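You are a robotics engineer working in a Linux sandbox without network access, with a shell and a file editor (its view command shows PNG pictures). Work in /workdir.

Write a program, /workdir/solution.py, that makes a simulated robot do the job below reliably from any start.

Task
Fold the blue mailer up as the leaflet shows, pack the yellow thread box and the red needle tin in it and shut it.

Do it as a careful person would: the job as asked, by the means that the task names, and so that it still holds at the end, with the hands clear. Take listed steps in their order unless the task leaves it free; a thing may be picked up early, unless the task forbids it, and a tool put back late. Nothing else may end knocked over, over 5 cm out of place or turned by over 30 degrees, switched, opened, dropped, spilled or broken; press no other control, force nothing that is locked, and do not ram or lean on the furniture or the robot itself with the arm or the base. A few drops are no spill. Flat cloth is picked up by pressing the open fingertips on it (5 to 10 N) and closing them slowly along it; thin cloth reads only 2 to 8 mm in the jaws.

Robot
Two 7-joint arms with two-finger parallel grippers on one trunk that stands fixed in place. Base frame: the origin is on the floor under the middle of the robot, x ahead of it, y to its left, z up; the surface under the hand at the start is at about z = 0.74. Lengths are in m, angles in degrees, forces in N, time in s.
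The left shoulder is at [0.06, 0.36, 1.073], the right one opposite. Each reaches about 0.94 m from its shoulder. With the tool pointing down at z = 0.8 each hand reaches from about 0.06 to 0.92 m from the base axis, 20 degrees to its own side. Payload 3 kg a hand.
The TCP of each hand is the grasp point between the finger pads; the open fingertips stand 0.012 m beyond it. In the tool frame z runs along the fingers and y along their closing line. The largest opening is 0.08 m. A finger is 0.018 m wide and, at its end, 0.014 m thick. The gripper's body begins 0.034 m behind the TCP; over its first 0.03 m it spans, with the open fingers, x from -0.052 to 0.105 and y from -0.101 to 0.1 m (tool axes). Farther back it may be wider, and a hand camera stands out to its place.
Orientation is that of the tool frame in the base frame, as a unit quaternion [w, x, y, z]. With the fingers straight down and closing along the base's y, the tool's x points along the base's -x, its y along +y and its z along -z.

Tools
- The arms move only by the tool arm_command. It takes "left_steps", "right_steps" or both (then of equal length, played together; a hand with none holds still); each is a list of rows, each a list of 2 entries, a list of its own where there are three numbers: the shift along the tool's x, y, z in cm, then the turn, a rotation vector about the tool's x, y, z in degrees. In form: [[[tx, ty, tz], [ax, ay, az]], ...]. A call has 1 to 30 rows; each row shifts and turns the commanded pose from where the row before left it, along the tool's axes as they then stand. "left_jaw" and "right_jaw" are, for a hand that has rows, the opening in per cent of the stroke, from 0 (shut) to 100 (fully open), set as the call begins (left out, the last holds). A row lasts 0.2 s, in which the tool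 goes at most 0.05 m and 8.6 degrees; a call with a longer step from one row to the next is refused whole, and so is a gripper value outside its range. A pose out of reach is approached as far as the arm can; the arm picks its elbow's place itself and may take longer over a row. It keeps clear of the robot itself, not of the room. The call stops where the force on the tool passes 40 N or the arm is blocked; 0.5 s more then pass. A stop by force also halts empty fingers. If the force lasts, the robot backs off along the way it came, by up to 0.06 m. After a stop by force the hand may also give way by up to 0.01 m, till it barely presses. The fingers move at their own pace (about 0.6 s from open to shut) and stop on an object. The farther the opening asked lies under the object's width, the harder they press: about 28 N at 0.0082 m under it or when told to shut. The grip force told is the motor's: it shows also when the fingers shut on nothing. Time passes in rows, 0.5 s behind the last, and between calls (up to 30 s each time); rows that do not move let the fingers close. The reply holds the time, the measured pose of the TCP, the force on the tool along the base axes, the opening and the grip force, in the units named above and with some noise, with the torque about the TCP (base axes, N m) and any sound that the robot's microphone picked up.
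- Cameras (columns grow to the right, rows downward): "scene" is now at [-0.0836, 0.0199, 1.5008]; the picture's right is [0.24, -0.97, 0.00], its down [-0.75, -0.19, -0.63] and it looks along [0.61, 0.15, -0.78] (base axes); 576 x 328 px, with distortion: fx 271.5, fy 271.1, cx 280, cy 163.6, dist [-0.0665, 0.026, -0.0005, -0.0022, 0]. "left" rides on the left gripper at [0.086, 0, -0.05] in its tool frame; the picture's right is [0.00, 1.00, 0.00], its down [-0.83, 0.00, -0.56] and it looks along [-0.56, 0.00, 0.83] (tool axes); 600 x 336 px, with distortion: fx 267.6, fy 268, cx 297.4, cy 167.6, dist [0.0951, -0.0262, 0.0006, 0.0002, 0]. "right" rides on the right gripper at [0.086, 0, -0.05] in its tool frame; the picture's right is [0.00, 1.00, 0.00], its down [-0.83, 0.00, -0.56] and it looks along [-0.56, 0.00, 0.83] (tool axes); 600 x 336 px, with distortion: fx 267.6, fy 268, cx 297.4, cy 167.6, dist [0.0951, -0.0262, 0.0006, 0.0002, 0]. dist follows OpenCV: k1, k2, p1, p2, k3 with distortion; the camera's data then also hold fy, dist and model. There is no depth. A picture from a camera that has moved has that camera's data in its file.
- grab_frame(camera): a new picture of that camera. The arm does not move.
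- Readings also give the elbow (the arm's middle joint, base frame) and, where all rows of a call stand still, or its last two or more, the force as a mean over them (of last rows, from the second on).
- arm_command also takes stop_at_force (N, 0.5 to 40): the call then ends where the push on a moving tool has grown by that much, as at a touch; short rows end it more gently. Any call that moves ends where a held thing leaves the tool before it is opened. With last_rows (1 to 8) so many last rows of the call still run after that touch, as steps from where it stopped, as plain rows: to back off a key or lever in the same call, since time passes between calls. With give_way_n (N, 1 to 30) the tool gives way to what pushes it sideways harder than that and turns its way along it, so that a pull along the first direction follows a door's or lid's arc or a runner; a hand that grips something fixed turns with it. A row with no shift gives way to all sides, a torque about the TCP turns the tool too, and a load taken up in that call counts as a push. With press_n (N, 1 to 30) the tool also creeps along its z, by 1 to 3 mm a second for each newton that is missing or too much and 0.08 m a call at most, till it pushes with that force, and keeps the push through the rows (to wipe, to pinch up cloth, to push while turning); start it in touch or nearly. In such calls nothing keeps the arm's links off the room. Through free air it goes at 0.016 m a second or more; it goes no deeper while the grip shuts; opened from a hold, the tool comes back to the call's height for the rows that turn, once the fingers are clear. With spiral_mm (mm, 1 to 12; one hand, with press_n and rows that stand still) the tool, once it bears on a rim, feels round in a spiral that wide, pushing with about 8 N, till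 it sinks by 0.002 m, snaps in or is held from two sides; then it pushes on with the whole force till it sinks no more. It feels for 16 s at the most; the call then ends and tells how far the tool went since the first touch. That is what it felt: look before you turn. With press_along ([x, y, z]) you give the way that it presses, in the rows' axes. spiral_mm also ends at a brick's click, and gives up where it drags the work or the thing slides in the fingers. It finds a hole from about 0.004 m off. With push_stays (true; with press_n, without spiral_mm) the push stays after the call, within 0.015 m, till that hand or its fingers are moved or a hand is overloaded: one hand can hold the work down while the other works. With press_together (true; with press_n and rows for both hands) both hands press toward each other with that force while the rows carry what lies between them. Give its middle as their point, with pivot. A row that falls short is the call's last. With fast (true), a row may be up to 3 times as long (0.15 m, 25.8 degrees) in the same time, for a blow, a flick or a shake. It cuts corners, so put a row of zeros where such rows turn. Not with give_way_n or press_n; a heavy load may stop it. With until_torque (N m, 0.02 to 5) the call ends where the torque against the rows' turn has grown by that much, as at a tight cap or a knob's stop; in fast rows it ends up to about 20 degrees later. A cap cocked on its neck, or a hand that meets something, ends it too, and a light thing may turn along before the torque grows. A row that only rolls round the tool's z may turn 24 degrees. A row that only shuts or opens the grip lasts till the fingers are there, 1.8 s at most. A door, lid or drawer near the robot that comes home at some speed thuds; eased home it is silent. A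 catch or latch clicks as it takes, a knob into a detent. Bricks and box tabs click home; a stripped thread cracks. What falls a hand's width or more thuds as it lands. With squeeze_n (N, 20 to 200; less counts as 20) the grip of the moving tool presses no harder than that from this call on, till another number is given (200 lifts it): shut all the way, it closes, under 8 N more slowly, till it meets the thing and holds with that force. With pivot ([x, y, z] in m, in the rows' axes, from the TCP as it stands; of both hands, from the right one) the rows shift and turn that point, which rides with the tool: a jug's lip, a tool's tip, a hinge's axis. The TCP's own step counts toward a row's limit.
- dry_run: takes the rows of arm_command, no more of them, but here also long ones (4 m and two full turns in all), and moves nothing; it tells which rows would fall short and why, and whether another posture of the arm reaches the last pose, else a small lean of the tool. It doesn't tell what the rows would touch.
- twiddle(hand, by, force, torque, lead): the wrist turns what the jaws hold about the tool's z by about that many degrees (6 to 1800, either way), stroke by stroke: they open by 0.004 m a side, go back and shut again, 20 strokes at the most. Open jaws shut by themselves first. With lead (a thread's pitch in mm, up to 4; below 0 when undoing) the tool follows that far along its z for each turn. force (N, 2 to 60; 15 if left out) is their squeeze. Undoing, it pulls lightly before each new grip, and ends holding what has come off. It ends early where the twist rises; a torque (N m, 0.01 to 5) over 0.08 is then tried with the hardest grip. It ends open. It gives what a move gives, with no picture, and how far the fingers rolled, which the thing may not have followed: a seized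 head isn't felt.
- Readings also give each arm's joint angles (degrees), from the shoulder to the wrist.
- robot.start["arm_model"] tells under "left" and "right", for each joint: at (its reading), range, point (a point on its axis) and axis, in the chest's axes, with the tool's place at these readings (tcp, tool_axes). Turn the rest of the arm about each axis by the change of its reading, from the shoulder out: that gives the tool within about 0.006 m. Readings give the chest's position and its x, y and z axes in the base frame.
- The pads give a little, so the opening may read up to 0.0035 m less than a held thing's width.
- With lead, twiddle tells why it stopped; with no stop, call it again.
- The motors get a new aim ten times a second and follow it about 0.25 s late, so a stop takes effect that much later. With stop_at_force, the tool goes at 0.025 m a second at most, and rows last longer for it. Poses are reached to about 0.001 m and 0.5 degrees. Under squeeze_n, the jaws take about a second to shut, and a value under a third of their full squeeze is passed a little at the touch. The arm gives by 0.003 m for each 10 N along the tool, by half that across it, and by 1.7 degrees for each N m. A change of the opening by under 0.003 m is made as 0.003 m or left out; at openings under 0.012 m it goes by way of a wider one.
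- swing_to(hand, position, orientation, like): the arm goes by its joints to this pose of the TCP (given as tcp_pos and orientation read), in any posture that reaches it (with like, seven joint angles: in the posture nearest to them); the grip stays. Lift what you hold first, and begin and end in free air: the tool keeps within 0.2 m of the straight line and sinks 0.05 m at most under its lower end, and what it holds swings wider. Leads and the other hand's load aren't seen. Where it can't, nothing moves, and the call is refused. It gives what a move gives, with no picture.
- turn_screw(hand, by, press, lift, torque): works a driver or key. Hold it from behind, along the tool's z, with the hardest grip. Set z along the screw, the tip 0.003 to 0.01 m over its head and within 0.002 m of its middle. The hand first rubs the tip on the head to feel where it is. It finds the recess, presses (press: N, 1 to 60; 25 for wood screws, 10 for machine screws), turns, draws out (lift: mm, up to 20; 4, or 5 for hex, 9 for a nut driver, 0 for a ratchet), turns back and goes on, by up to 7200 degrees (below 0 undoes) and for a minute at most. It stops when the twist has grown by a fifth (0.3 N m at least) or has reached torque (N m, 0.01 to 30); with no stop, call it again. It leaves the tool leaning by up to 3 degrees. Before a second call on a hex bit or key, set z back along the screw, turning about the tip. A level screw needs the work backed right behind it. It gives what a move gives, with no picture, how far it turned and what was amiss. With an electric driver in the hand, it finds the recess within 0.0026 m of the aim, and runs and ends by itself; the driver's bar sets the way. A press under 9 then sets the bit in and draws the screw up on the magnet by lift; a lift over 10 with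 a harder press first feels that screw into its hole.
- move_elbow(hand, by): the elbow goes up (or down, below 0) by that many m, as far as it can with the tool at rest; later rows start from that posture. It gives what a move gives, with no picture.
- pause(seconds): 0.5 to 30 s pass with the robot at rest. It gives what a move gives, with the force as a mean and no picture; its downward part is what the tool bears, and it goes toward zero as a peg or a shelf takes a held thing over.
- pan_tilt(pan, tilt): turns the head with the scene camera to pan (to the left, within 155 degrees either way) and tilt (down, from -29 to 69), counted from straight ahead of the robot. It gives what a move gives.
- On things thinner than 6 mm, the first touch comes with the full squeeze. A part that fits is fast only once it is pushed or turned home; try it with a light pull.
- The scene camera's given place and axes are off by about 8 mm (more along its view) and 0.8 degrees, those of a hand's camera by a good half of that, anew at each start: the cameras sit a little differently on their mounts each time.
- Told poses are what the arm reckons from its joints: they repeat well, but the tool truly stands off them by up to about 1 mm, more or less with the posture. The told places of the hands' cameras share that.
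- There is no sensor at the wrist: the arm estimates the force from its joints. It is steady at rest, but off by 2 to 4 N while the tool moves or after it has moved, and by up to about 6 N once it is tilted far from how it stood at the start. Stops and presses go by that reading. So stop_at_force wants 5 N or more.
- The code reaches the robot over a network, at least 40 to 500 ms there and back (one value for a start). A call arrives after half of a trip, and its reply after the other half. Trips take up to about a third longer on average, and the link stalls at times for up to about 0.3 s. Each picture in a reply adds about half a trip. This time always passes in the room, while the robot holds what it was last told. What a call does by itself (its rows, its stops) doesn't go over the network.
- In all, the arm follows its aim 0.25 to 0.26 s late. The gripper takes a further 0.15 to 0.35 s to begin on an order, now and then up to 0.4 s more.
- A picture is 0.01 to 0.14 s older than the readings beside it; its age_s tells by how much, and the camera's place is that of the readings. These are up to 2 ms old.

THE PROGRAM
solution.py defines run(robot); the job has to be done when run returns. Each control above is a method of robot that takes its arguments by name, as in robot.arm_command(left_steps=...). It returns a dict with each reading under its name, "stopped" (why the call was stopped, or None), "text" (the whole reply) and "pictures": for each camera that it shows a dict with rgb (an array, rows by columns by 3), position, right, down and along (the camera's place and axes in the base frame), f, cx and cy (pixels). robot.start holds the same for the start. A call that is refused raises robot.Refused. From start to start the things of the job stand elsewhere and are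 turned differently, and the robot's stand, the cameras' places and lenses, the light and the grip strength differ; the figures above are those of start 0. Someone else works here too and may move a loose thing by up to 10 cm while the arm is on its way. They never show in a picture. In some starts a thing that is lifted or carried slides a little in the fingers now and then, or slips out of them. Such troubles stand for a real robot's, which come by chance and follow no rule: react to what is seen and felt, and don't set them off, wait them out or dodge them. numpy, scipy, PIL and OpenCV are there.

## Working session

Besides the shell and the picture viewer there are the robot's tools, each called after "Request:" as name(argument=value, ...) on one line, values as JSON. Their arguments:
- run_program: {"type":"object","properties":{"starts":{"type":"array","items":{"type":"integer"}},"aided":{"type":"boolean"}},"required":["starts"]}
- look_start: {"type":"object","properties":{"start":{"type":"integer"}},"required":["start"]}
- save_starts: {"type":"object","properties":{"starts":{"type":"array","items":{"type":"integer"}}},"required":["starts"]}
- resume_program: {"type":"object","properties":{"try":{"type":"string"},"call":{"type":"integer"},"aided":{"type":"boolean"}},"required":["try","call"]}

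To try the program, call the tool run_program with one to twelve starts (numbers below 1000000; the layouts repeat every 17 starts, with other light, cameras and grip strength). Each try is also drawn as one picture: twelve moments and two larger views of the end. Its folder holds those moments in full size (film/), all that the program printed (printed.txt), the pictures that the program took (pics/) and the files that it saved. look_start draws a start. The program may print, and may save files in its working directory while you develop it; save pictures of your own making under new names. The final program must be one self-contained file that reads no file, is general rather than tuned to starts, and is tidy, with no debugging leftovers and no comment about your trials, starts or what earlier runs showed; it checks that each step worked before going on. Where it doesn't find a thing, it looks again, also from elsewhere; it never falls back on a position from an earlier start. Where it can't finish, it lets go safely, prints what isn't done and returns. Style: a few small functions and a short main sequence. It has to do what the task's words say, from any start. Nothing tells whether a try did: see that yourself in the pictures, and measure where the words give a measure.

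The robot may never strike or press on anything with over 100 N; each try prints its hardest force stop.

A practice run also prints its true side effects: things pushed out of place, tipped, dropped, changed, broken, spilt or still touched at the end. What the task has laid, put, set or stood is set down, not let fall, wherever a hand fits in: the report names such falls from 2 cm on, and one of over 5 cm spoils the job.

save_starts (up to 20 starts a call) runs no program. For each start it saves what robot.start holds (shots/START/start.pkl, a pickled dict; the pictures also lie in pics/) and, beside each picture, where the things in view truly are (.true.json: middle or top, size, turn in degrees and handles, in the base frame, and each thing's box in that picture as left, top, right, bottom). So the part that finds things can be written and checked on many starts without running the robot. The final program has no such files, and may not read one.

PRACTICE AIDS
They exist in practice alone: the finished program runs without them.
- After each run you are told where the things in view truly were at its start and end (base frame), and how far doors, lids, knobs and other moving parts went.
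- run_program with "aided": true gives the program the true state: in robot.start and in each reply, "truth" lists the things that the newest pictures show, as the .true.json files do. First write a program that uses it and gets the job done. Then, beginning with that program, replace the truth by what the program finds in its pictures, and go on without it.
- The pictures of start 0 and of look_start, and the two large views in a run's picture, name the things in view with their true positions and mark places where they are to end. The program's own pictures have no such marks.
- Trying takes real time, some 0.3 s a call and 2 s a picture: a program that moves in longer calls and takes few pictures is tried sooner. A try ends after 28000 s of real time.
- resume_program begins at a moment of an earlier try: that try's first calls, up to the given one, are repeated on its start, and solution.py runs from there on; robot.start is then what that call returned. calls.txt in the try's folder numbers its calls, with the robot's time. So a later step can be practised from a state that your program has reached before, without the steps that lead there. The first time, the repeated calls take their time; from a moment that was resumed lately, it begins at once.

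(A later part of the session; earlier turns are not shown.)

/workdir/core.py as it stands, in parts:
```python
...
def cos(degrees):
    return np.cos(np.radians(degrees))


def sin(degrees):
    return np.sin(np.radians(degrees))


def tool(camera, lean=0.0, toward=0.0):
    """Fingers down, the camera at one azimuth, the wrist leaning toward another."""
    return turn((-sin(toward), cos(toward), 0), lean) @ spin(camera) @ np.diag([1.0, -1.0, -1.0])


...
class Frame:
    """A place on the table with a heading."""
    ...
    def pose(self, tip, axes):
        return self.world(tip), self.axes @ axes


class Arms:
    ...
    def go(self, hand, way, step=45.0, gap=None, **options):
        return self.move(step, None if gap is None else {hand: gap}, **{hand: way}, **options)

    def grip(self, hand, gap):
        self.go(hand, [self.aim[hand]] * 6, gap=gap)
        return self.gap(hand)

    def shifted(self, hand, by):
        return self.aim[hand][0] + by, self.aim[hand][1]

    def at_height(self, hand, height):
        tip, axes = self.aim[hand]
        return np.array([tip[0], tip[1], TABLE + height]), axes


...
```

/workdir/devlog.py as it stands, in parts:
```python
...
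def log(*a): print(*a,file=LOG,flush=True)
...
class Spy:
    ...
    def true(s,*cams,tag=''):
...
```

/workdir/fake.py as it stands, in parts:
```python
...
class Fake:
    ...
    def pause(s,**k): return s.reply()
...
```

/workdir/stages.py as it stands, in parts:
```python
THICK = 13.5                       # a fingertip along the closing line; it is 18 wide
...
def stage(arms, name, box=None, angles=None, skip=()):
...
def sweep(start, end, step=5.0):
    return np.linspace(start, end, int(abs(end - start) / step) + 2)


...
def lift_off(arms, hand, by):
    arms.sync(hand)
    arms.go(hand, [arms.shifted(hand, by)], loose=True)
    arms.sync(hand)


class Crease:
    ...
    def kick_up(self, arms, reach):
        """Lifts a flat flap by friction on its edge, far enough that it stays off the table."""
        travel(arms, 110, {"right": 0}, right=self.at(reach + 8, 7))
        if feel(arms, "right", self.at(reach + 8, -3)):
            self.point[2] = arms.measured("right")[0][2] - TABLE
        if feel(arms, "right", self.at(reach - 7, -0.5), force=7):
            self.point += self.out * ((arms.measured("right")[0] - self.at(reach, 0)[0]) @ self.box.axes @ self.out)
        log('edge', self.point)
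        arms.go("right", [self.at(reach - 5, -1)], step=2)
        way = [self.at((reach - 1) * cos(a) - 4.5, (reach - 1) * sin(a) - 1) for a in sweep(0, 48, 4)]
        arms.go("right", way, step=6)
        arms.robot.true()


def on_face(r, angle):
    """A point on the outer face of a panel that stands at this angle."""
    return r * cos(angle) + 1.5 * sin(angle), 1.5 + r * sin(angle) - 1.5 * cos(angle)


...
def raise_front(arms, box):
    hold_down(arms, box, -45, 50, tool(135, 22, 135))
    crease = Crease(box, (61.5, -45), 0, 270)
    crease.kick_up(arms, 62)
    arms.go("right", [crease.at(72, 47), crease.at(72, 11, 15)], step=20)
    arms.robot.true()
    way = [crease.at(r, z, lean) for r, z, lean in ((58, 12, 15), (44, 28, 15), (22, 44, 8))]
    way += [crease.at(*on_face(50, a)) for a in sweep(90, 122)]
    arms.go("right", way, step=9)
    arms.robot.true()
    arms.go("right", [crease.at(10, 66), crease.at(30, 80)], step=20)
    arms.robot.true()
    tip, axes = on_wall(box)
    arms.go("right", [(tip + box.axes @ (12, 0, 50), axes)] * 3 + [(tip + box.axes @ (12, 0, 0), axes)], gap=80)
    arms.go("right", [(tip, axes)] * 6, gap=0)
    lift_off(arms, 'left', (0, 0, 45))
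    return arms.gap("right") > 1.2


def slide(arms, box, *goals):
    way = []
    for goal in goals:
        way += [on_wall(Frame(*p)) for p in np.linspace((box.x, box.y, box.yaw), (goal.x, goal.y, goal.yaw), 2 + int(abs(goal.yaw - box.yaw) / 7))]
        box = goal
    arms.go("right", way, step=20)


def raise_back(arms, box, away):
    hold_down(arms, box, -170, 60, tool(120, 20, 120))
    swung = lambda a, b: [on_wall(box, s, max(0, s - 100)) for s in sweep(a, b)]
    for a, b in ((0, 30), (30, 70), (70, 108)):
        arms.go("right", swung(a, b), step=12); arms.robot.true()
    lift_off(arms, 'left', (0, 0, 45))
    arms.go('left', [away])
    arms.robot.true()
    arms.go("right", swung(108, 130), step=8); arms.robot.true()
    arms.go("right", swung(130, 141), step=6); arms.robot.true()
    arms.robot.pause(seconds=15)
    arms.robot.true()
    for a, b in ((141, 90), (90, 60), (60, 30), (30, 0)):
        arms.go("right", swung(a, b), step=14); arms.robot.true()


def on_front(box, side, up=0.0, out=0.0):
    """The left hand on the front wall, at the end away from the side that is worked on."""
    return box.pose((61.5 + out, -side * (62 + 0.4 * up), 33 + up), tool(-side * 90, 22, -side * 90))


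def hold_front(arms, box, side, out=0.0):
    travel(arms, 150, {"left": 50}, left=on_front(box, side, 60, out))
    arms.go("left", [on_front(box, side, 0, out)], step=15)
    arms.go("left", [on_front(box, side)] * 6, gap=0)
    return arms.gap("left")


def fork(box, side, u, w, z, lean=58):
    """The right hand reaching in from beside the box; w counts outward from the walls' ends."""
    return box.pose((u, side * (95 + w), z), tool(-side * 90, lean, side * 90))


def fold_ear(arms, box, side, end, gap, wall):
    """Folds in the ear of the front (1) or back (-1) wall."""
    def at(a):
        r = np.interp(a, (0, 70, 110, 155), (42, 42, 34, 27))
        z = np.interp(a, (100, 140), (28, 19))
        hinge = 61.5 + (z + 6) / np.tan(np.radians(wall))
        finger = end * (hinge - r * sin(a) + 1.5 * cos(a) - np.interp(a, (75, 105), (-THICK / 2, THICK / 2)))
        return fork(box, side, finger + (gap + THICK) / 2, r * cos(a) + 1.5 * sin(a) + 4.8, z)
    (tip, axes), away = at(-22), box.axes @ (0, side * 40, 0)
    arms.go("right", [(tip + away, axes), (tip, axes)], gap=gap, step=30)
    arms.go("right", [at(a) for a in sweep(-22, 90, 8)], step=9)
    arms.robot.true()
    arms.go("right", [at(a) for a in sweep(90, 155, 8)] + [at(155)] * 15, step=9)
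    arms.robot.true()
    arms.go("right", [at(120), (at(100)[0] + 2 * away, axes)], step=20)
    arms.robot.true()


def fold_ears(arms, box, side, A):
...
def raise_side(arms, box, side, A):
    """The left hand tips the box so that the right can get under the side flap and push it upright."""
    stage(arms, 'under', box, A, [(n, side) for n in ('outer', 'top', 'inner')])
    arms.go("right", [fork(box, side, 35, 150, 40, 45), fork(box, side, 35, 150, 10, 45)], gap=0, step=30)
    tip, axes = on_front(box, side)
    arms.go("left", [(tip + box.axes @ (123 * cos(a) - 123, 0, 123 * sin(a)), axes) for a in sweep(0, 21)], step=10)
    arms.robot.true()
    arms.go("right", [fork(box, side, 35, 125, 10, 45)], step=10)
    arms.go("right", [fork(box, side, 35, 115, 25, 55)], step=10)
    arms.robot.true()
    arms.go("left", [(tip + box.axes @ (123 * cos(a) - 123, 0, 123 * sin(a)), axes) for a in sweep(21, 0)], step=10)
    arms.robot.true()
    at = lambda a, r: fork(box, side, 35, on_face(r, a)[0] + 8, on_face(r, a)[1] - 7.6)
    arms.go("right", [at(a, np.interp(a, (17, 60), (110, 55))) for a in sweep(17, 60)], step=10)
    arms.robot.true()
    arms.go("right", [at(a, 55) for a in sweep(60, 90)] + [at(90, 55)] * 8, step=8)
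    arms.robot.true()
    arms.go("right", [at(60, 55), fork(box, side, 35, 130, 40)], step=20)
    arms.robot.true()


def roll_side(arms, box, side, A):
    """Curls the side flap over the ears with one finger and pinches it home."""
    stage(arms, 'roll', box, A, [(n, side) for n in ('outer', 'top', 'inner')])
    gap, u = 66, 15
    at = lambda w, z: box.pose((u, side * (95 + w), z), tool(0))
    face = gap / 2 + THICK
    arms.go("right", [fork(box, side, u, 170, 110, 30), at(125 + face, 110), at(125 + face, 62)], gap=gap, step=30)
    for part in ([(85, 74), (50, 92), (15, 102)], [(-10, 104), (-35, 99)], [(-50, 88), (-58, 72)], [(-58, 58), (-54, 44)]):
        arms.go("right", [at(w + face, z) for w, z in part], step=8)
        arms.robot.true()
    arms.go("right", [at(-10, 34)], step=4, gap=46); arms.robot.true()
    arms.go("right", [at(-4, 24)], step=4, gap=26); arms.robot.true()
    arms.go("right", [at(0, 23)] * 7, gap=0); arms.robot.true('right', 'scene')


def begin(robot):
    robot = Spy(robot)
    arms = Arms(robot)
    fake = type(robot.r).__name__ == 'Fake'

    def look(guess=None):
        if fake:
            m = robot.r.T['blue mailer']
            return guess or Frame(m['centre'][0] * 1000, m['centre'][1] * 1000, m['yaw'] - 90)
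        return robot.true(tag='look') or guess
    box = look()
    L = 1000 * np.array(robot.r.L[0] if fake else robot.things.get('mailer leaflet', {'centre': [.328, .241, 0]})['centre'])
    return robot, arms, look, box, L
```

```bash
cd /workdir; cat check.py fake.py model.py trace.py dev.py sheet.py; ls runs; cat runs/033_start8/log.txt; cat runs/034_start8/log.txt
```

```text
import sys,runpy,os,fake
from multiprocessing import Pool
def one(n):
    f=fake.Fake(n); runpy.run_path('solution.py')['run'](f); return n,f.res,f.t
if __name__=='__main__':
    S=[int(a) for a in sys.argv[1:] if a.isdigit()] or [0,4,5,7,10,12,13]
    with Pool(2) as p: R=p.map(one,S)
    fake.summary({n:r for n,r,t in R},'all' in sys.argv); print('time',R[0][2])
"""Runs a program on the kinematic stand-in and reports clearances per stage."""
import numpy as np, sys, cv2
from scipy.spatial.transform import Rotation as Rot
from scipy.spatial import cKDTree
import model as M, dev, core
_pts={}
def panel_pts(name):
    if name not in _pts:
        poly=np.array(core.PANELS[name][3],np.float32); lo,hi=poly.min(0),poly.max(0)
        G=[(u,v) for u in np.linspace(lo[0],hi[0],int((hi[0]-lo[0])/5)+2) for v in np.linspace(lo[1],hi[1],int((hi[1]-lo[1])/5)+2) if cv2.pointPolygonTest(poly,(float(u),float(v)),True)>-.5]
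        _pts[name]=np.c_[G,np.full(len(G),1.5)]
    return _pts[name]
def box_cloud(frame,angles,skip=()):
    pl=core.placed_panels(angles)
    return np.vstack([frame.world(panel_pts(n)@pl[n][0].T+pl[n][1]) for n in core.PANELS if n not in skip])/1000
LEAF={1:([.37,.18],90),9:([.34,.18],90)}
class Fake:
    class Refused(Exception): pass
    def __init__(s,n):
        s.start=dev.start(n); s.T=dev.truth(n); s.j={h:np.array(s.start[h+'_joint angles']) for h in core.HANDS}
        s.cmd={h:(M.frames(h,s.j[h])[-1][:3,3],M.frames(h,s.j[h])[-1][:3,:3]) for h in core.HANDS}
        s.g={h:.08 for h in core.HANDS}; L=s.T.get('mailer leaflet'); s.L=(L['centre'],L['yaw']) if L else LEAF[n]
        s.leaf=cKDTree(M.leaflet_pts(*s.L)); s.res={}; s.stage='start'; s.t=0; s.box=None; s.sph={h:M.spheres(h,s.j[h],.08) for h in core.HANDS}
    def note(s,k,v):
        d=s.res.setdefault(s.stage,{}); d[k]=min(d.get(k,1e9),v)
    def set_box(s,frame,angles,skip=()): s.box=cKDTree(box_cloud(frame,angles,skip))
    def arm_command(s,**k):
        hs=[h for h in core.HANDS if h+'_steps' in k]; N=len(k[hs[0]+'_steps']); assert N<=30
        for h in hs:
            if h+'_jaw' in k: s.g[h]=k[h+'_jaw']*.0008; assert 0<=k[h+'_jaw']<=100
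        for i in range(N):
            for h in hs:
                t,a=k[h+'_steps'][i]; assert np.linalg.norm(t)<=5 and np.linalg.norm(a)<=8.6,(t,a)
                p,R=s.cmd[h]; s.cmd[h]=(p+R@np.array(t)/100,R@Rot.from_rotvec(np.radians(a)).as_matrix())
                s.j[h],e=M.ik(h,s.j[h],*s.cmd[h]); S=s.sph[h]=M.spheres(h,s.j[h],s.g[h]); H=h[0].upper()
                s.note(H+'err',-e*1000); s.note(H+'lim',np.minimum(s.j[h]-M.LO,M.HI-s.j[h]).min()); s.note(H+'j4',s.j[h][3])
                big=np.vstack([S['arm'],S['body']])
                s.note(H+'leaf',1000*M.cloud_gap(s.leaf,np.vstack([big,S['fing']]))); s.note(H+'tab',1000*((big[:,2]-big[:,3]).min()-.74))
                if s.box: s.note(H+'box',1000*M.cloud_gap(s.box,big))
            s.note('hands',1000*M.gap(*[np.vstack([s.sph[h]['arm'],s.sph[h]['body'],s.sph[h]['fing'][::6]]) for h in core.HANDS]))
        s.t+=N*.2+.8; return s.reply()
    def reply(s):
        r={'stopped':None,'text':'','time_s':s.t}
        for h in core.HANDS:
            p,R=s.cmd[h]; q=Rot.from_matrix(R).as_quat()
            r.update({h+'_tcp_pos':list(p),h+'_orientation':[q[3],*q[:3]],h+'_wrist_force':[0,0,20],h+'_finger_gap':s.g[h],h+'_joint angles':list(s.j[h])})
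        return r
    def pause(s,**k): return s.reply()
    def pan_tilt(s,**k): return s.reply()
    def grab_frame(s,**k): return {}
LIMS={'err':-1,'lim':10,'j4':42,'leaf':35,'tab':12,'box':10,'hands':25}
def summary(results,all=False):
    stages=list(dict.fromkeys(st for r in results.values() for st in r))
    for st in stages:
        o=[]
        for k in dict.fromkeys(k for r in results.values() for k in r.get(st,{})):
            v,n=min((r[st][k],n) for n,r in results.items() if k in r.get(st,{}))
            if all or v<LIMS[k if k=='hands' else k[1:]]: o.append(f'{k}={v:.0f}(s{n})')
        print(f'{st:14s}',*o)
"""Offline kinematic stand-in for the robot: IK, joint limits, clearances (dev only)."""
import numpy as np, pickle
from scipy.spatial.transform import Rotation as Rot
from scipy.spatial import cKDTree
def dh(a,d,al,th):
    ca,sa,ct,st=np.cos(al),np.sin(al),np.cos(th),np.sin(th)
    return np.array([[ct,-st,0,a],[st*ca,ct*ca,-sa,-d*sa],[st*sa,ct*sa,ca,d*ca],[0,0,0,1]])
P=np.pi/2
DH=[(0,.333,0),(0,0,-P),(0,.316,P),(.0825,0,P),(-.0825,.384,-P),(0,0,P),(.088,0,P)]
LO=np.array([-164,-99,-164,6,-164,-33,-209.]);HI=np.array([164,99,164,174,164,179,119.])
def sgn(h): s=1 if h=='right' else -1; return np.array([s,1,s,-1,s,-1,s])
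def frames(h,j):
    q=np.radians(np.array(j)*sgn(h)+[0,0,0,0,0,180,0])
    T=np.eye(4);T[:3,3]=[.06,.36 if h=='left' else -.36,.74];out=[]
    for (a,d,al),t in zip(DH,q): T=T@dh(a,d,al,t); out.append(T)
    out.append(T@dh(0,.207,0,np.pi)); return out
def ik(h,j,p,R,it=30):
    j=np.array(j,float)
    for _ in range(it):
        F=frames(h,j);T=F[-1]
        e=np.r_[p-T[:3,3],0.3*Rot.from_matrix(R@T[:3,:3].T).as_rotvec()]
        if np.linalg.norm(e)<2e-4: break
        J=np.array([np.r_[np.cross(f[:3,2],T[:3,3]-f[:3,3]),0.3*f[:3,2]]*s for f,s in zip(F[:7],sgn(h))]).T
        for k in range(2):
            dq=np.degrees(J.T@np.linalg.solve(J@J.T+1e-4*np.eye(6),e))
            bad=((j+dq>HI)|(j+dq<[-164,-99,-164,27,-164,-33,-209]))
            if not bad.any(): break
            J[:,bad]=0
        dq*=min(1,10/max(1e-9,abs(dq).max()))
        j=np.clip(j+dq,LO,HI)
    return j,np.linalg.norm(e)
def line(a,b,r,n): return [(*(np.array(a)+(np.array(b)-a)*t),r) for t in np.linspace(0,1,n)]
LINKS={1:line([0,0,-.06],[0,0,.06],.065,3)+line([0,0,0],[0,-.2,0],.06,5),
 2:line([0,0,-.2],[0,0,-.06],.06,4)+line([.0825,0,0],[.0825,.06,0],.055,2),
 3:line([0,0,0],[0,0,.06],.055,2)+line([-.0825,.06,0],[-.0825,.12,0],.06,2),
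 4:line([0,0,-.26],[0,0.02,-.2],.057,3)+line([0,.06,-.19],[0,.09,-.06],.035,6)+line([0,.05,0],[0,.08,0],.05,2),
 5:line([0,0,0],[0,0,.01],.05,1)+line([.088,-.01,0],[.088,.04,0],.047,3)+[(.044,0,0,.045)],
 6:line([0,0,.045],[0,0,.07],.044,2)}
def box(lo,hi,r):
    ax=[np.linspace(a+r,b-r,max(1,int(np.ceil((b-a-2*r)/(1.2*r)))+1)) for a,b in zip(lo,hi)]
    G=np.stack(np.meshgrid(*ax),-1).reshape(-1,3); return np.c_[G,np.full(len(G),r)]
BODY=np.vstack([box([-21,-101,-112],[21,101,-34],8),box([-52,-17,-83],[-20,17,-48],5),box([-20,-90,-150],[20,90,-110],15),
   [(93,0,-66,20)],line([25,0,-92],[80,0,-70],8,6)])/1000
def fingers(g):
    o=[]
    for s in (1,-1):
        for lo,hi in (([-9,0,-6],[9,14,12]),([-9,6,-16],[9,20,-6]),([-10,12,-34],[10,26,-16])):
            b=box(lo,hi,3); b[:,1]=s*(b[:,1]+g*500); o.append(b)
    return np.vstack(o)/1000
def spheres(h,j,g):
    F=frames(h,j);parts={}
    tf=lambda T,S:np.c_[np.array(S)[:,:3]@T[:3,:3].T+T[:3,3],np.array(S)[:,3]]
    parts['arm']=np.vstack([tf(F[k],S) for k,S in LINKS.items()]);parts['body']=tf(F[7],BODY);parts['fing']=tf(F[7],fingers(g))
    return parts
def gap(A,B):
    d=np.linalg.norm(A[:,None,:3]-B[None,:,:3],axis=2)-A[:,3:]-B[:,3]; return d.min()
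def leaflet_pts(c,yaw):
    t,y=np.meshgrid(np.linspace(0,1,30),np.linspace(-.21,.21,43))
    Q=np.stack([.096-.129*t,y,.265*t],-1).reshape(-1,3)
    return Q@Rot.from_euler('z',yaw-90,degrees=True).as_matrix().T+[c[0],c[1],.74]
def cloud_gap(tree,S): return (tree.query(S[:,:3])[0]-S[:,3]).min()
if __name__=='__main__':
    d=pickle.load(open('shots/0/start.pkl','rb'))
    for h in ('left','right'):
        T=frames(h,d[h+'_joint angles'])[-1]; print(T.round(3),d[h+'_tcp_pos'])
    print(frames('left',[10.9, 16.6, 13.0, 112.2, 69.3, 50.5, -114.1])[-1].round(3))
import sys,runpy,fake,numpy as np
f=fake.Fake(int(sys.argv[1])); orig=f.arm_command
def ac(**k):
    r=orig(**k)
    if f.stage in sys.argv[2:]:
        for h in ('left','right'):
            if h+'_steps' in k: print(f.stage,h[0],np.round(f.cmd[h][0]*1000),np.round(f.j[h]),len(k[h+'_steps']))
    return r
f.arm_command=ac
runpy.run_path('solution.py')['run'](f)
import numpy as np, cv2, pickle, json
from scipy.spatial.transform import Rotation as Rot
def rot(ax,deg): return Rot.from_euler(ax,deg,degrees=True).as_matrix()
def project(pic,P):
    P=np.asarray(P,float)-pic['position']
    z=P@pic['along']; x=P@pic['right']/z; y=P@pic['down']/z
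    k1,k2,p1,p2,k3=pic['dist']; r=x*x+y*y; g=1+k1*r+k2*r*r+k3*r**3
    return np.stack([pic['f']*(x*g+2*p1*x*y+p2*(r+2*x*x))+pic['cx'],pic['fy']*(y*g+p1*(r+2*y*y)+2*p2*x*y)+pic['cy']],-1)
def loadpic(base):
    p=json.load(open(base+'.json')); p={k:(np.array(v) if isinstance(v,list) else v) for k,v in p.items()}
    p['rgb']=cv2.imread(base+'.png')[...,::-1].copy(); return p
def ortho(pic,O,U,V,ur,vr,res):
    u,v=np.meshgrid(np.arange(*ur,res),np.arange(*vr,res))
    P=O+u[...,None]*U+v[...,None]*V
    q=project(pic,P).astype(np.float32)
    return cv2.remap(pic['rgb'][...,::-1].copy(),q[...,0],q[...,1],cv2.INTER_CUBIC)
def grid(im,ur,vr,res,step=0.01):
    im=im.copy()
    for a in np.arange(np.ceil(ur[0]/step)*step,ur[1],step):
        for b in np.arange(np.ceil(vr[0]/step)*step,vr[1],step):
            x,y=int(round((a-ur[0])/res)),int(round((b-vr[0])/res))
            big=abs(round(a/step))%5==0 and abs(round(b/step))%5==0
            cv2.circle(im,(x,y),2 if big else 1,(0,0,255) if big else (0,255,255),-1)
            if big: cv2.putText(im,f'{a*1000:.0f},{b*1000:.0f}',(x+3,y-3),0,0.4,(255,255,255))
    return im
import glob
def truth(s):
    seen={}
    for f in sorted(glob.glob(f'shots/{s}/pics/*.true.json')):
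        for t in json.load(open(f))['things']: seen[t['name']]=t
    return seen
def start(s): return pickle.load(open(f'shots/{s}/start.pkl','rb'))
def ray(pic,px):
    K=np.array([[pic['f'],0,pic['cx']],[0,pic['fy'],pic['cy']],[0,0,1]])
    n=cv2.undistortPoints(np.array(px,float).reshape(-1,1,2),K,np.array(pic['dist'],float)).reshape(-1,2)
    return n[:,:1]*pic['right']+n[:,1:]*pic['down']+pic['along']
def onz(pic,px,z):
    d=ray(pic,px); return pic['position']+d*((z-pic['position'][2])/d[:,2:])
import sys,glob,cv2,numpy as np,os
def last(): return sorted(glob.glob('/workdir/runs/*'))[-1]
if __name__=='__main__':
    d=sorted(glob.glob(f'/workdir/runs/{sys.argv[1]}*'))[0] if sys.argv[1]!='-' else last()
    cols=int(sys.argv[2]); sc=float(sys.argv[3]); fs=[]
    for pat in sys.argv[4:]: fs+=sorted(glob.glob(f'{d}/{pat}'))
    ims=[]
    for f in fs:
        im=cv2.resize(cv2.imread(f),(int(600*sc),int(336*sc)),interpolation=cv2.INTER_CUBIC if sc>1 else cv2.INTER_AREA)
        cv2.putText(im,os.path.basename(f)[:-4],(4,16),0,0.55,(0,0,255),2); ims.append(im)
    while len(ims)%cols: ims.append(np.zeros_like(ims[0]))
    cv2.imwrite('/workdir/pics/a.png',np.vstack([np.hstack(ims[i:i+cols]) for i in range(0,len(ims),cols)]))
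002_start0
003_start0
004_start0
005_start8
006_start8
007_start8
008_start8
009_start8
010_start8
011_start8
012_start8
013_start8
014_start8
015_start8
016_start8
017_start8
018_start8
019_start8
020_start8
021_start8
022_start8
023_start8
024_start8
025_start8
026_start8
027_start8
028_start8
029_start8
030_start8
031_start8
032_start8
033_start8
034_start8
  1 TRUE look [ 527. -153.    2.] dyaw 0 tilt 0 F=89 B=70 fe-=86 fe+=-7 be-=90 O-=46
== curl
  2  162s R 10.7,-266.2,111.8 f0,2,0 g66.3 
  3  165s R 10.8,-266.3,65.0 f1,-0,1 g66.3 
  4  172s R 11.2,-83.7,77.4 f1,-1,2 g66.0 
  5 TRUE  [ 0. -2.  2.] dyaw 0 tilt 0 F=89 B=71 fe-=90 fe+=-7 be-=98 O-=90 T-=50 I-=36
== release
  6  174s L 61.9,60.8,32.5 f1,0,1 g39.9 
  7 TRUE  [-1. -2.  1.] dyaw 0 tilt 0 F=81 B=71 fe-=91 fe+=-7 be-=98 O-=90 T-=49 I-=36
  8  179s L -92.2,112.3,143.0 f1,0,0 g69.9 
  9 TRUE  [-1. -2.  1.] dyaw 1 tilt 0 F=70 B=71 fe-=97 be-=97 O-=90 T-=48 I-=38
== up
 10  181s L -26.7,112.0,151.3 f-2,-0,0 g69.9 
 11 TRUE  [-1. -2.  1.] dyaw 1 tilt 0 F=70 B=91 Lid=2 fe-=97 be-=90 O-=90 T-=48 I-=39
== roll
 12  183s R 11.2,-84.1,66.9 f-1,0,5 g66.1 
 13 TRUE  [-1. -2.  1.] dyaw 0 tilt 0 F=70 B=91 Lid=2 fe-=96 be-=90 O-=90 T-=41 I-=58
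 14  184s R 11.6,-85.8,56.2 f-0,1,8 g66.1 
 15 TRUE  [-1. -2.  1.] dyaw 0 tilt 0 F=70 B=91 Lid=2 fe-=93 be-=90 O-=90 T-=29 I-=83
 16  185s R 11.8,-86.8,51.1 f-3,2,14 g66.3 
 17 TRUE  [-1. -2.  1.] dyaw 0 tilt 0 F=70 B=91 fe-=92 be-=91 O-=90 T-=23 I-=95
 18  187s R 13.4,-84.2,47.8 f-6,-1,26 g47.7 
SHORT 11.342393259523973
 19 TRUE  [ 0. -9.  1.] dyaw 0 tilt 0 F=71 B=90 fe-=92 be-=93 O-=90 T-=20 I-=102
 20  188s R 15.6,-85.7,47.1 f0,1,4 g55.6 STOP row 4 (right hand): passed its limit at 43 N 
 21 TRUE  [ 2. -9.  1.] dyaw 0 tilt 0 F=71 B=90 fe-=89 be-=90 O-=89 T-=20 I-=101
 22  191s R 14.7,-88.1,44.3 f1,14,32 g44.1 
SHORT 14.815008487575136
 23 TRUE  [  1. -10.   1.] dyaw 0 tilt 0 F=72 B=90 fe-=89 be-=90 O-=90 T-=18 I-=109
 24  192s R 15.7,-89.1,43.5 f1,-1,5 g43.3 STOP row 2 (right hand): passed its limit at 58 N 
 25 TRUE  [  2. -11.   2.] dyaw 0 tilt 0 F=72 B=89 fe-=89 be-=90 O-=90 T-=20 I-=108
 26 TRUE  [  2. -11.   2.] dyaw 0 tilt 0 F=72 B=89 fe-=89 be-=90 O-=90 T-=20 I-=108
 27  195s R 15.9,-88.5,44.1 f1,1,3 g50.3 
 29 TRUE  [  3. -11.   1.] dyaw 0 tilt 0 F=73 B=89 fe-=89 be-=90 O-=89 T-=26 I-=99
  1 TRUE look [ 588. -161.    1.] dyaw -6 tilt 0 F=117
== F
  2   30s L -44.2,48.8,6.4 f-5,3,20 g79.6 R 21.2,-46.2,42.2 f10,1,3 g0.0 
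  4 TRUE  [-3.7 -3.3  1. ] dyaw -2 tilt 0 F=142 fe-=-14 fe+=-14
  5   34s L -44.1,48.7,6.3 f-5,2,19 g79.6 R 103.5,-45.1,77.4 f-0,1,-1 g0.0 
  6 TRUE  [-3.7 -3.3  1. ] dyaw -2 tilt 0 F=78
  8 TRUE  [-3.7 -3.3  1. ] dyaw -2 tilt 0 F=78
  9   43s L -44.1,48.4,6.5 f-5,1,19 g79.6 R 38.8,-45.4,45.6 f6,2,-4 g0.0 
 10   44s L -44.2,48.0,6.3 f-6,3,21 g79.6 R 21.3,-45.4,41.7 f10,-1,1 g0.0 
 12 TRUE  [-5.6 -4.5  1. ] dyaw -3 tilt 0 F=141 fe-=-13 fe+=-13
 13   62s L -44.0,47.9,6.3 f-4,1,20 g79.6 R 103.7,-44.6,77.7 f0,1,-2 g0.0 
 14 TRUE  [-4.6 -4.4  1. ] dyaw -3 tilt 0 F=84
 16 TRUE  [-4.6 -4.4  1. ] dyaw -3 tilt 0 F=84
 17   71s L -43.8,47.9,6.3 f-4,0,19 g79.6 R 38.5,-45.2,47.2 f3,1,0 g0.0 
 18   74s L -44.4,47.3,6.2 f-5,0,20 g79.5 R 14.3,-45.4,36.2 f12,1,6 g0.0 
 20 TRUE  [-7.5 -5.7  1. ] dyaw -5 tilt 0 F=147 fe-=-28 fe+=-28
 21   78s L -44.2,47.3,6.2 f-4,0,20 g79.5 R 104.0,-45.0,78.1 f0,2,-2 g0.0 
 22 TRUE  [-7.5 -5.7  1. ] dyaw -4 tilt 0 F=86 fe-=-11 fe+=-11
 24 TRUE  [-7.5 -5.7  1. ] dyaw -4 tilt 0 F=86 fe-=-11 fe+=-11
 25   86s L -44.0,47.3,6.2 f-4,-0,20 g79.5 R 38.6,-45.0,47.4 f3,1,1 g0.0 
 26   89s L -44.3,47.2,6.2 f-5,0,20 g79.5 R 13.9,-44.6,35.5 f13,0,5 g0.0 
 28 TRUE  [-8.5 -5.8  1. ] dyaw -5 tilt 0 F=147 fe-=-28 fe+=-28
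 29  112s L -44.2,47.2,6.2 f-5,-0,20 g79.5 R 104.1,-44.2,77.5 f1,0,-2 g0.0 
 30 TRUE  [-8.5 -5.8  1. ] dyaw -5 tilt 0 F=88 fe-=-13 fe+=-13
 32 TRUE  [-8.5 -5.8  1. ] dyaw -5 tilt 0 F=88 fe-=-13 fe+=-13
 33  120s L -44.0,47.2,6.2 f-3,-1,19 g79.5 R 39.0,-44.0,47.4 f4,1,-2 g0.0 
```

```bash
cd /workdir; cat runs/027_start8/log.txt; cat runs/029_start8/log.txt
```

```text
  1 TRUE look [ 589. -159.    1.] dyaw -5 tilt 0 
== front
  2    3s R 100.5,-149.6,219.5 f2,1,-1 g80.0 
  3    6s L -44.8,50.3,12.3 f0,-0,2 g80.0 
  4    9s L -43.4,50.5,6.1 f-6,6,21 g80.0 
  5   12s L -43.3,50.3,6.1 f-5,5,20 g80.0 R 145.4,-44.5,7.4 f1,1,1 g0.0 
  6   14s L -43.2,50.2,6.1 f-5,5,19 g80.0 R 144.8,-44.2,1.0 f1,0,0 g0.0 STOP row 7 (right hand): changed by as much as was asked
  7   16s L -43.5,50.0,6.1 f-5,5,20 g80.0 R 137.7,-46.1,1.4 f3,-1,-1 g0.0 STOP row 8 (right hand): changed by as much as was asked
edge [ 62.2 -45.    1. ]
  8   18s L -43.4,50.0,6.4 f-5,5,20 g80.0 R 136.7,-45.7,1.3 f11,-3,-1 g0.0 
  9   21s L -43.6,49.9,6.4 f-6,5,20 g80.0 R 115.9,-46.2,47.8 f9,-3,2 g0.0 
 10 TRUE  [-0.8 -2.1  1. ] dyaw 0 tilt 0 F=48
 11   23s L -43.4,49.7,6.4 f-5,4,19 g80.0 R 147.4,-43.7,7.8 f-0,1,-1 g0.0 
 12 TRUE  [-0.8 -2.1  1. ] dyaw 0 tilt 0 F=20
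 13   28s L -43.6,49.5,6.4 f-5,4,19 g80.0 R 51.7,-44.4,48.0 f3,2,3 g0.0 
 14 TRUE  [-0.8 -2.1  1. ] dyaw -1 tilt 0 F=117
 15   29s L -43.5,49.5,6.4 f-5,4,19 g80.0 R 105.6,-44.5,80.3 f-0,-0,-1 g0.0 
 16 TRUE  [-0.8 -2.1  1. ] dyaw 0 tilt 0 F=58
 17   31s L -43.7,49.6,6.3 f-5,4,21 g80.0 R 74.1,-54.3,32.1 f0,0,-1 g80.0 
 18   34s L -43.5,49.5,6.3 f-5,4,21 g80.0 R 61.5,-53.9,32.6 f2,2,1 g2.9 
 19   35s L -44.0,50.7,41.0 f0,-0,-1 g80.0 
 20 TRUE  [-0.8 -2.1  2. ] dyaw 0 tilt 0 F=89
== slide
 21   37s L -34.5,268.6,309.6 f0,-3,-0 g80.0 
 22   39s R 166.1,-30.0,32.1 f-3,2,2 g2.9 
== back
 23 TRUE  [ 0. -2.  1.] dyaw 0 tilt 0 F=89
 24   42s L -170.1,60.1,12.6 f-0,-1,1 g80.0 
 25   44s L -170.5,59.9,5.9 f-6,4,20 g80.0 
 26   47s L -170.5,59.7,5.9 f-7,4,21 g80.0 R 47.7,-54.7,94.8 f7,1,1 g2.9 
 27 TRUE  [-7. -3. 40.] dyaw 0 tilt 24 F=68 B=11 Lid=12
 28   50s L -170.5,59.6,5.9 f-6,4,20 g80.0 R -17.8,-54.6,150.2 f6,-0,2 g2.9 
 29 TRUE  [-39.  -3.  63.] dyaw 0 tilt 68 F=24 B=64 Lid=4
 30   53s L -170.5,59.6,5.9 f-6,4,20 g80.0 R -103.4,-54.1,149.9 f4,3,2 g2.9 
 31 TRUE  [-80.  -3.  61.] dyaw 0 tilt 107 F=-8 B=106
 32   54s L -170.5,60.1,40.7 f-3,0,-3 g80.0 R -102.0,-55.1,151.2 f6,-0,3 g3.0 
 33   56s L -111.5,259.7,311.4 f1,-2,-1 g80.0 R -102.8,-55.0,151.3 f1,0,6 g2.9 
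 34 TRUE  [-83.  -4.  61.] dyaw -1 tilt 103 F=-5 B=103 fe+=-7
 35   59s R -156.0,-54.2,124.9 f-0,2,6 g2.9 
 36 TRUE  [-103.   -3.   50.] dyaw 0 tilt 128 F=-8 B=128 fe+=-7
 37   62s R -177.8,-54.5,105.7 f-2,1,12 g2.9 
 38 TRUE  [-110.   -3.   44.] dyaw 0 tilt 140 F=-8 B=138 Lid=3 fe+=-7 O-=-2 O+=-2
 40 TRUE  [-110.   -3.   44.] dyaw 0 tilt 140 F=-8 B=138 Lid=3 fe+=-7 O-=-2 O+=-2
 41   81s R -61.1,-54.8,155.3 f0,1,1 g2.9 
 42 TRUE  [-62.  -3.  63.] dyaw 0 tilt 89 B=89 fe+=-7
 43   84s R 0.5,-54.4,139.2 f-0,0,3 g2.9 
 44 TRUE  [-31.  -3.  55.] dyaw 0 tilt 60 F=30 B=67 fe+=-7
 45   86s R 44.5,-54.7,92.7 f1,1,1 g2.9 
 46 TRUE  [-10.  -3.  32.] dyaw 0 tilt 29 F=60 B=66 fe+=-7
 47   88s R 60.5,-54.2,32.0 f2,-1,5 g2.9 
 48 TRUE  [-2. -3.  1.] dyaw 0 tilt 0 F=89 B=67 fe+=-7
  1 TRUE look [ 688. -152.    1.] dyaw 0 tilt 0 F=89 B=67 fe+=-7
== drag
  2   91s R -98.3,-51.4,31.5 f3,0,2 g2.9 
  3 TRUE look [-160.    1.    1.] dyaw 0 tilt 0 F=89 B=67 fe+=-7
== handover
  4   94s L 62.2,87.0,92.1 f-1,-2,2 g49.9 
  5   96s L 61.6,62.5,32.9 f-1,-1,2 g49.9 
  6   98s L 61.4,62.6,32.8 f-1,-0,3 g2.9 
gap 2.9
  7  101s R 62.0,-52.3,30.8 f2,1,0 g39.9 
  8  102s R 89.6,-179.9,148.6 f-0,2,-1 g39.9 
  9 TRUE look [ 0. -1.  2.] dyaw 0 tilt 0 F=89 B=68 fe+=-7
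== to ears
 10  110s R 124.8,-194.7,48.8 f2,-2,0 g69.9 
== fe
 11  111s R 127.3,-137.8,26.9 f0,-2,-0 g69.9 
 12  115s R 65.7,-100.5,26.4 f2,-3,-0 g69.9 
 13 TRUE  [-1.  1.  2.] dyaw 0 tilt 0 F=88 B=68 fe-=90 fe+=-7
 14  121s R 83.7,-75.4,17.9 f-1,0,1 g70.1 
 15 TRUE  [1. 0. 2.] dyaw 1 tilt 0 F=89 B=68 fe-=152 fe+=-7
 16  123s R 62.7,-174.4,26.1 f-0,0,-1 g69.9 
 17 TRUE  [0. 0. 2.] dyaw 0 tilt 0 F=89 B=68 fe-=86 fe+=-7
== be
 18  125s R -57.4,-137.1,25.7 f2,-2,1 g69.9 
 19  129s R 4.3,-100.4,26.5 f0,-4,2 g69.8 
 20 TRUE  [-1.  1.  2.] dyaw 0 tilt 0 F=89 B=79 fe-=92 fe+=-7 be-=90
 21  135s R -10.6,-74.9,17.5 f2,-2,2 g69.4 
 22 TRUE  [-2.  1.  2.] dyaw -1 tilt 0 F=88 B=72 fe-=142 fe+=-7 be-=159
 23  137s R 6.3,-173.7,26.4 f1,0,0 g69.9 
 24 TRUE  [0. 0. 2.] dyaw 0 tilt 0 F=89 B=71 fe-=86 fe+=-7 be-=90
== under
 25  139s R 34.7,-244.2,8.1 f0,-1,-1 g0.0 
 26  141s L 53.5,62.3,76.8 f0,-1,2 g2.9 
 27 TRUE  [-4. -1. 24.] dyaw 0 tilt 21 F=68 B=71 fe-=86 fe+=-7 be-=90
 28  142s R 34.3,-219.1,8.3 f1,-1,-0 g0.0 
 29  143s R 34.3,-211.0,23.8 f-1,-4,0 g0.0 
 30 TRUE  [-1.  1. 24.] dyaw 1 tilt 21 F=69 B=71 fe-=86 fe+=-7 be-=90 O-=5 T-=4 I-=4
 31  145s L 61.3,62.6,32.4 f-1,-2,4 g2.9 
 32 TRUE  [-1.  0.  2.] dyaw 0 tilt 0 F=89 B=71 fe-=86 fe+=-7 be-=90 O-=13 T-=7 I-=6
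 33  149s R 34.5,-130.9,38.9 f1,-1,-1 g0.0 
 34 TRUE  [-1.  0.  2.] dyaw 0 tilt 0 F=89 B=70 fe-=87 fe+=-7 be-=90 O-=60
 35  153s R 34.7,-104.7,47.7 f1,-4,-0 g0.0 
 36 TRUE  [-1.  0.  2.] dyaw 0 tilt 0 F=89 B=70 fe-=90 fe+=-7 be-=90 O-=90
 37  155s R 34.1,-223.4,38.5 f2,-0,1 g0.0 
 38 TRUE  [-1. -1.  2.] dyaw 0 tilt 0 F=89 B=70 fe-=86 fe+=-7 be-=90 O-=46
== roll
 39  162s R 14.2,-265.3,107.4 f0,1,-0 g66.3 
 40  165s R 14.7,-265.3,58.8 f1,-0,-0 g66.3 
 41  169s R 14.6,-155.7,99.5 f0,1,-1 g66.1 
 42 TRUE  [-1. -1.  2.] dyaw 0 tilt 0 F=89 B=71 fe-=89 fe+=-7 be-=90 O-=86 T-=6 I-=5
 43  171s R 14.9,-107.3,97.6 f1,-2,1 g65.8 
 44 TRUE  [-1.  0.  2.] dyaw 0 tilt 0 F=89 B=71 fe-=90 fe+=-7 be-=95 O-=90 T-=38 I-=15
 45  173s R 15.1,-82.5,70.9 f-0,-2,3 g66.1 
 46 TRUE  [-1.  0.  2.] dyaw 0 tilt 0 F=89 B=71 fe-=90 fe+=-7 be-=98 O-=90 T-=48 I-=41
 47  175s R 15.3,-85.8,47.5 f-2,2,12 g66.6 
 48 TRUE  [-1.  0.  1.] dyaw 0 tilt 0 F=89 B=71 fe-=90 fe+=-7 be-=92 O-=90 T-=24 I-=95
 49  177s R 15.9,-81.3,44.0 f-8,3,30 g47.1 
SHORT 10.719626290631707
 50 TRUE  [-2. -3.  1.] dyaw 0 tilt 0 F=89 B=71 fe-=90 fe+=-7 be-=90 O-=90 T-=21 I-=103
 51  178s R 17.7,-81.0,43.5 f1,-1,6 g44.2 STOP row 3 (right hand): passed its limit at 45 N 
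 52 TRUE  [-1. -3.  2.] dyaw 0 tilt 0 F=89 B=72 fe-=90 fe+=-7 be-=90 O-=89 T-=20 I-=101
 53  179s R 17.5,-82.9,42.4 f0,2,6 g43.9 STOP row 3 (right hand): passed its limit at 50 N 
 55 TRUE  [-1. -5.  1.] dyaw 1 tilt 0 F=89 B=72 fe-=90 fe+=-7 be-=89 O-=90 T-=19 I-=108
```

View /workdir/start0/pics/000_scene.png

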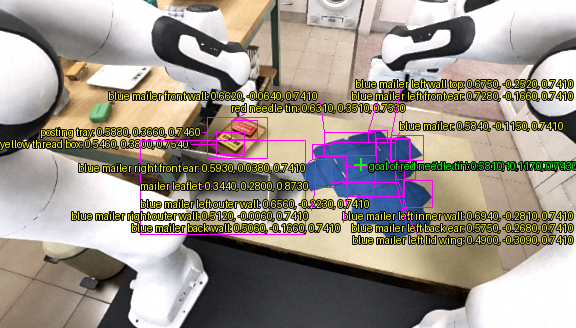

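```bash
cd /workdir
python3 - <<'E'
s=open('stages.py').read()
s=s.replace("""    way += [crease.at(*on_face(50, a)) for a in sweep(90, 122)]
    arms.go("right", way, step=9)
    arms.robot.true()
    arms.go("right", [crease.at(10, 66), crease.at(30, 80)], step=20)
""","""    way += [crease.at(*on_face(50, a)) for a in sweep(90, 152)]
    arms.go("right", way, step=9)
    arms.robot.pause(seconds=15)
    arms.robot.true()
    arms.go("right", [crease.at(*on_face(50, 120)), crease.at(10, 60), crease.at(30, 80)], step=20)
""")
s=s.replace("""    for a, b in ((0, 30), (30, 70), (70, 108)):
        arms.go("right", swung(a, b), step=12); arms.robot.true()
    lift_off(arms, 'left', (0, 0, 45))
    arms.go('left', [away])
    arms.robot.true()
    arms.go("right", swung(108, 130), step=8); arms.robot.true()
    arms.go("right", swung(130, 141), step=6); arms.robot.true()
    arms.robot.pause(seconds=15)
    arms.robot.true()
    for a, b in ((141, 90), (90, 60), (60, 30), (30, 0)):
        arms.go("right", swung(a, b), step=14); arms.robot.true()
""","""    arms.go("right", swung(0, 108), step=12); arms.robot.true()
    lift_off(arms, 'left', box.axes @ (-25, 10, 45))
    arms.go('left', [away])
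    arms.go("right", swung(108, 141), step=8); arms.robot.true()
    arms.go("right", swung(141, 0), step=14); arms.robot.true()
""")
s=s.replace("(tip, axes), away = at(-22), box.axes","(tip, axes), away = at(-28), box.axes").replace("for a in sweep(-22, 90, 8)], step=9)\n    arms.robot.true()\n    arms.go(\"right\", [at(a) for a in sweep(90, 155, 8)]","for a in sweep(-28, 155, 8)]")
s=s.replace("""    arms.robot.true()
    arms.go("right", [fork(box, side, 35, 125, 10, 45)], step=10)
    arms.go("right", [fork(box, side, 35, 115, 25, 55)], step=10)
    arms.robot.true()
""","""    arms.go("right", [fork(box, side, 35, 125, 10, 45), fork(box, side, 35, 115, 25, 55)], step=10)
""").replace("""step=10)
    arms.robot.true()
    arms.go("right", [at(a, 55) for a in sweep(60, 90)]""","""step=10)
    arms.go("right", [at(a, 55) for a in sweep(60, 90)]""")
i=s.index('def roll_side'); j=s.index('def begin')
s=s[:i]+'''def roll_side(arms, box, side, A, prop=True):
    """Curls the side flap over the ears with one finger and pinches it home."""
    skip = [(n, side) for n in ('outer', 'top', 'inner')]
    stage(arms, 'curl', box, A, skip)
    gap, u = 66, 10
    at = lambda w, z, lean=20: box.pose((u, side * (95 + w), z + 3), tool(0, lean, 0))
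    face = gap / 2 + THICK
    arms.go("right", [fork(box, side, u, 170, 110, 30), at(125 + face, 110), at(125 + face, 62)], gap=gap, step=30)
    arms.go("right", [at(w + face, z) for w, z in [(85, 74), (50, 92), (15, 102), (-10, 104), (-35, 99), (-50, 88), (-58, 73)]], step=8)
    arms.robot.true()
    stage(arms, 'release', box, A, skip)
    arms.grip('left', 40)
    axes = tool(90, 15, 50)
    wing = lambda b, r=150, v=112: box.pose((-61.5 - r * cos(b) + 16, v, 1.5 + r * sin(b)), axes)
    arms.go('left', [on_front(box, -1, 50), box.pose((60, 150, 230), axes), wing(78, 215, 135), wing(72)], gap=70, step=30)
    A['back'] = 90
    stage(arms, 'up', box)
    arms.go('left', [(wing(90)[0] + box.axes @ (19, 0, 0), axes)], step=8); arms.robot.true()
    stage(arms, 'roll', box, A, skip)
    for w, z in [(-58, 62), (-56, 50), (-54, 42)]:
        arms.go("right", [at(w + face, z)], step=6); arms.robot.true()
    arms.go("right", [at(-10, 34)], step=4, gap=46); arms.robot.true()
    arms.go("right", [at(-4, 29)], step=4, gap=26); arms.robot.true()
    for g in (18, 0):
        arms.go("right", [at(0, 29)] * 7, gap=g); arms.robot.true()
    arms.robot.true('right')
    arms.grip('right', 50); arms.robot.true('right', 'left')


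'''+s[j:]
open('stages.py','w').write(s)
E
cat > exp.py <<'E'


def run(robot):
    robot, arms, look, box, L = begin(robot)
    fake = type(robot.r).__name__ == 'Fake'
    stage(arms, 'front', box)
    arms.go('right', [box.pose((100, -150, 220), tool(270))])
    if not raise_front(arms, box) and not fake: return
    robot.true()
    stage(arms, 'slide', box)
    away = ((L[0] + 250, L[1] - 130, 1050), tool(120))
    arms.go('left', [arms.shifted('left', box.axes @ (0, 130, 110)), away])
    out = Frame(690, L[1] - 390, 0)
    slide(arms, box, out)
    box = out
    stage(arms, 'back', box)
    robot.true()
    raise_back(arms, box, away)
    A = dict(front=90, back=68)
    stage(arms, 'drag', box)
    D = Frame(L[0] + 200, L[1] - 390, 0)
    slide(arms, box, D)
    box = look(D)
    stage(arms, 'handover', box, A)
    log('gap', hold_front(arms, box, -1))
    arms.grip('right', 40)
    arms.go('right', [arms.at_height('right', 100), box.pose((90, -180, 150), tool(270))])
    box = look(box)
    fold_ears(arms, box, -1, A)
    raise_side(arms, box, -1, A)
    roll_side(arms, box, -1, A)
E
grep -n "sweep(-28" stages.py; cat core.py devlog.py stages.py exp.py > solution.py; OMP_NUM_THREADS=1 python3 check.py 8
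```

```text
153:    arms.go("right", [at(a) for a in sweep(-28, 155, 8)] + [at(155)] * 15, step=9)
front         
slide         
back           Lleaf=29(s8)
drag          
handover       Lbox=7(s8)
to ears       
fe             Rtab=8(s8) Rbox=7(s8)
be             Rtab=8(s8) Rbox=7(s8)
under          Lbox=7(s8)
curl           hands=22(s8)
release        Lbox=7(s8) hands=22(s8)
up            
roll           Rbox=7(s8)
time 167.39999999999995
```

Request:
run_program(starts=[8], aided=true)

```text
start 8: the program ran to its end; ended at 187 s after 91 calls; force stops 6, the hardest at 60 N; side effects: mend box left inner is still touched; picture: runs/035_start8/film.png
truly, at the start (base frame, m): blue mailer middle [0.589, -0.159, 0.741], turned 85.0 degrees; yellow thread box middle [0.545, 0.286, 0.754], turned 113.0 degrees; blue mailer inside top [0.585, -0.159, 0.743], turned 85.0 degrees; red needle tin middle [0.626, 0.325, 0.753], turned 120.0 degrees; mailer leaflet middle [0.328, 0.241, 0.873], turned 93.0 degrees; blue mailer front wall middle [0.681, -0.166, 0.741], turned to 0.0 degrees (shut 90.0, open 0.0); blue mailer back wall middle [0.496, -0.152, 0.741], turned to -0.0 degrees (shut 90.0, open 0.0); blue mailer left outer wall middle [0.578, -0.289, 0.741], turned to 0.0 degrees (shut 90.0, open 0.0); blue mailer left front ear middle [0.67, -0.288, 0.741], turned to -0.0 degrees (shut 90.0, open 0.0); blue mailer right outer wall middle [0.599, -0.029, 0.741], turned to 0.0 degrees (shut 90.0, open 0.0); blue mailer left wall top middle [0.576, -0.323, 0.741], turned to 0.0 degrees (shut 90.0, open 0.0); blue mailer left back ear middle [0.488, -0.274, 0.741], turned to 0.0 degrees (shut 90.0, open 0.0); posting tray middle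 [0.586, 0.305, 0.746], turned 116.0 degrees; blue mailer right front ear middle [0.69, -0.044, 0.741], turned to -0.0 degrees (shut 90.0, open 0.0); blue mailer right back ear middle [0.507, -0.03, 0.741], turned to 0.0 degrees (shut 90.0, open 0.0); blue mailer right wall top middle [0.602, 0.005, 0.741], turned to 0.0 degrees (shut 90.0, open 0.0)
truly, at the end (base frame, m): blue mailer middle [0.536, -0.134, 0.741], turned 92.0 degrees; yellow thread box middle [0.545, 0.286, 0.754], turned 113.0 degrees; blue mailer inside top [0.532, -0.134, 0.743], turned 92.0 degrees; red needle tin middle [0.626, 0.325, 0.753], turned 120.0 degrees; blue mailer left wall top middle [0.539, -0.232, 0.808], turned to 22.1 degrees (shut 90.0, open 0.0); blue mailer left inner wall middle [0.538, -0.2, 0.811], turned to 68.9 degrees (shut 90.0, open 0.0); blue mailer left outer wall middle [0.539, -0.233, 0.773], turned to 88.6 degrees (shut 90.0, open 0.0); blue mailer left front ear middle [0.592, -0.226, 0.781], turned to 91.1 degrees (shut 90.0, open 0.0); blue mailer left back ear middle [0.488, -0.231, 0.781], turned to 89.6 degrees (shut 90.0, open 0.0); blue mailer right lid wing middle [0.412, -0.028, 0.851], turned to 0.0 degrees (shut 90.0, open 0.0); blue mailer left lid wing middle [0.42, -0.249, 0.851], turned to 0.3 degrees (shut 90.0, open 0.0); blue mailer front wall middle [0.613, -0.131, 0.768], turned to 59.6 degrees (shut 90.0, open 0.0); blue mailer lid middle [0.417, -0.138, 0.85], turned to 0.4 degrees (shut 90.0, open 0.0); blue mailer right back ear middle [0.455, -0.014, 0.768], turned to -0.0 degrees (shut 90.0, open 0.0); blue mailer back wall middle [0.459, -0.137, 0.769], turned to 61.9 degrees (shut 90.0, open 0.0); blue mailer tuck flap middle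 [0.376, -0.14, 0.928], turned to 0.0 degrees (shut 90.0, open 0.0)
truly, parts that move: blue mailer front wall turns from 90 (shut) to 0 (open) degrees: 0 at the start, -8.6 to 142.3 on the way, 59.6 at the end; blue mailer back wall turns from 90 (shut) to 0 (open) degrees: -0 at the start, -0 to 137.5 on the way, 61.9 at the end; blue mailer left outer wall turns from 90 (shut) to 0 (open) degrees: 0 at the start, -2.3 to 90.8 on the way, 88.6 at the end; blue mailer left front ear turns from 90 (shut) to 0 (open) degrees: -0 at the start, -16.8 to 147.5 on the way, 91.1 at the end; blue mailer right outer wall turns from 90 (shut) to 0 (open) degrees: 0 at the start, -4 to 0.3 on the way, 0 at the end; blue mailer left wall top turns from 90 (shut) to 0 (open) degrees: 0 at the start, -0.1 to 34.8 on the way, 22.1 at the end; blue mailer left back ear turns from 90 (shut) to 0 (open) degrees: 0 at the start, -0.4 to 95.5 on the way, 89.6 at the end; blue mailer right front ear turns from 90 (shut) to 0 (open) degrees: -0 at the start, -16.8 to -0 on the way, -5.7 at the end
```

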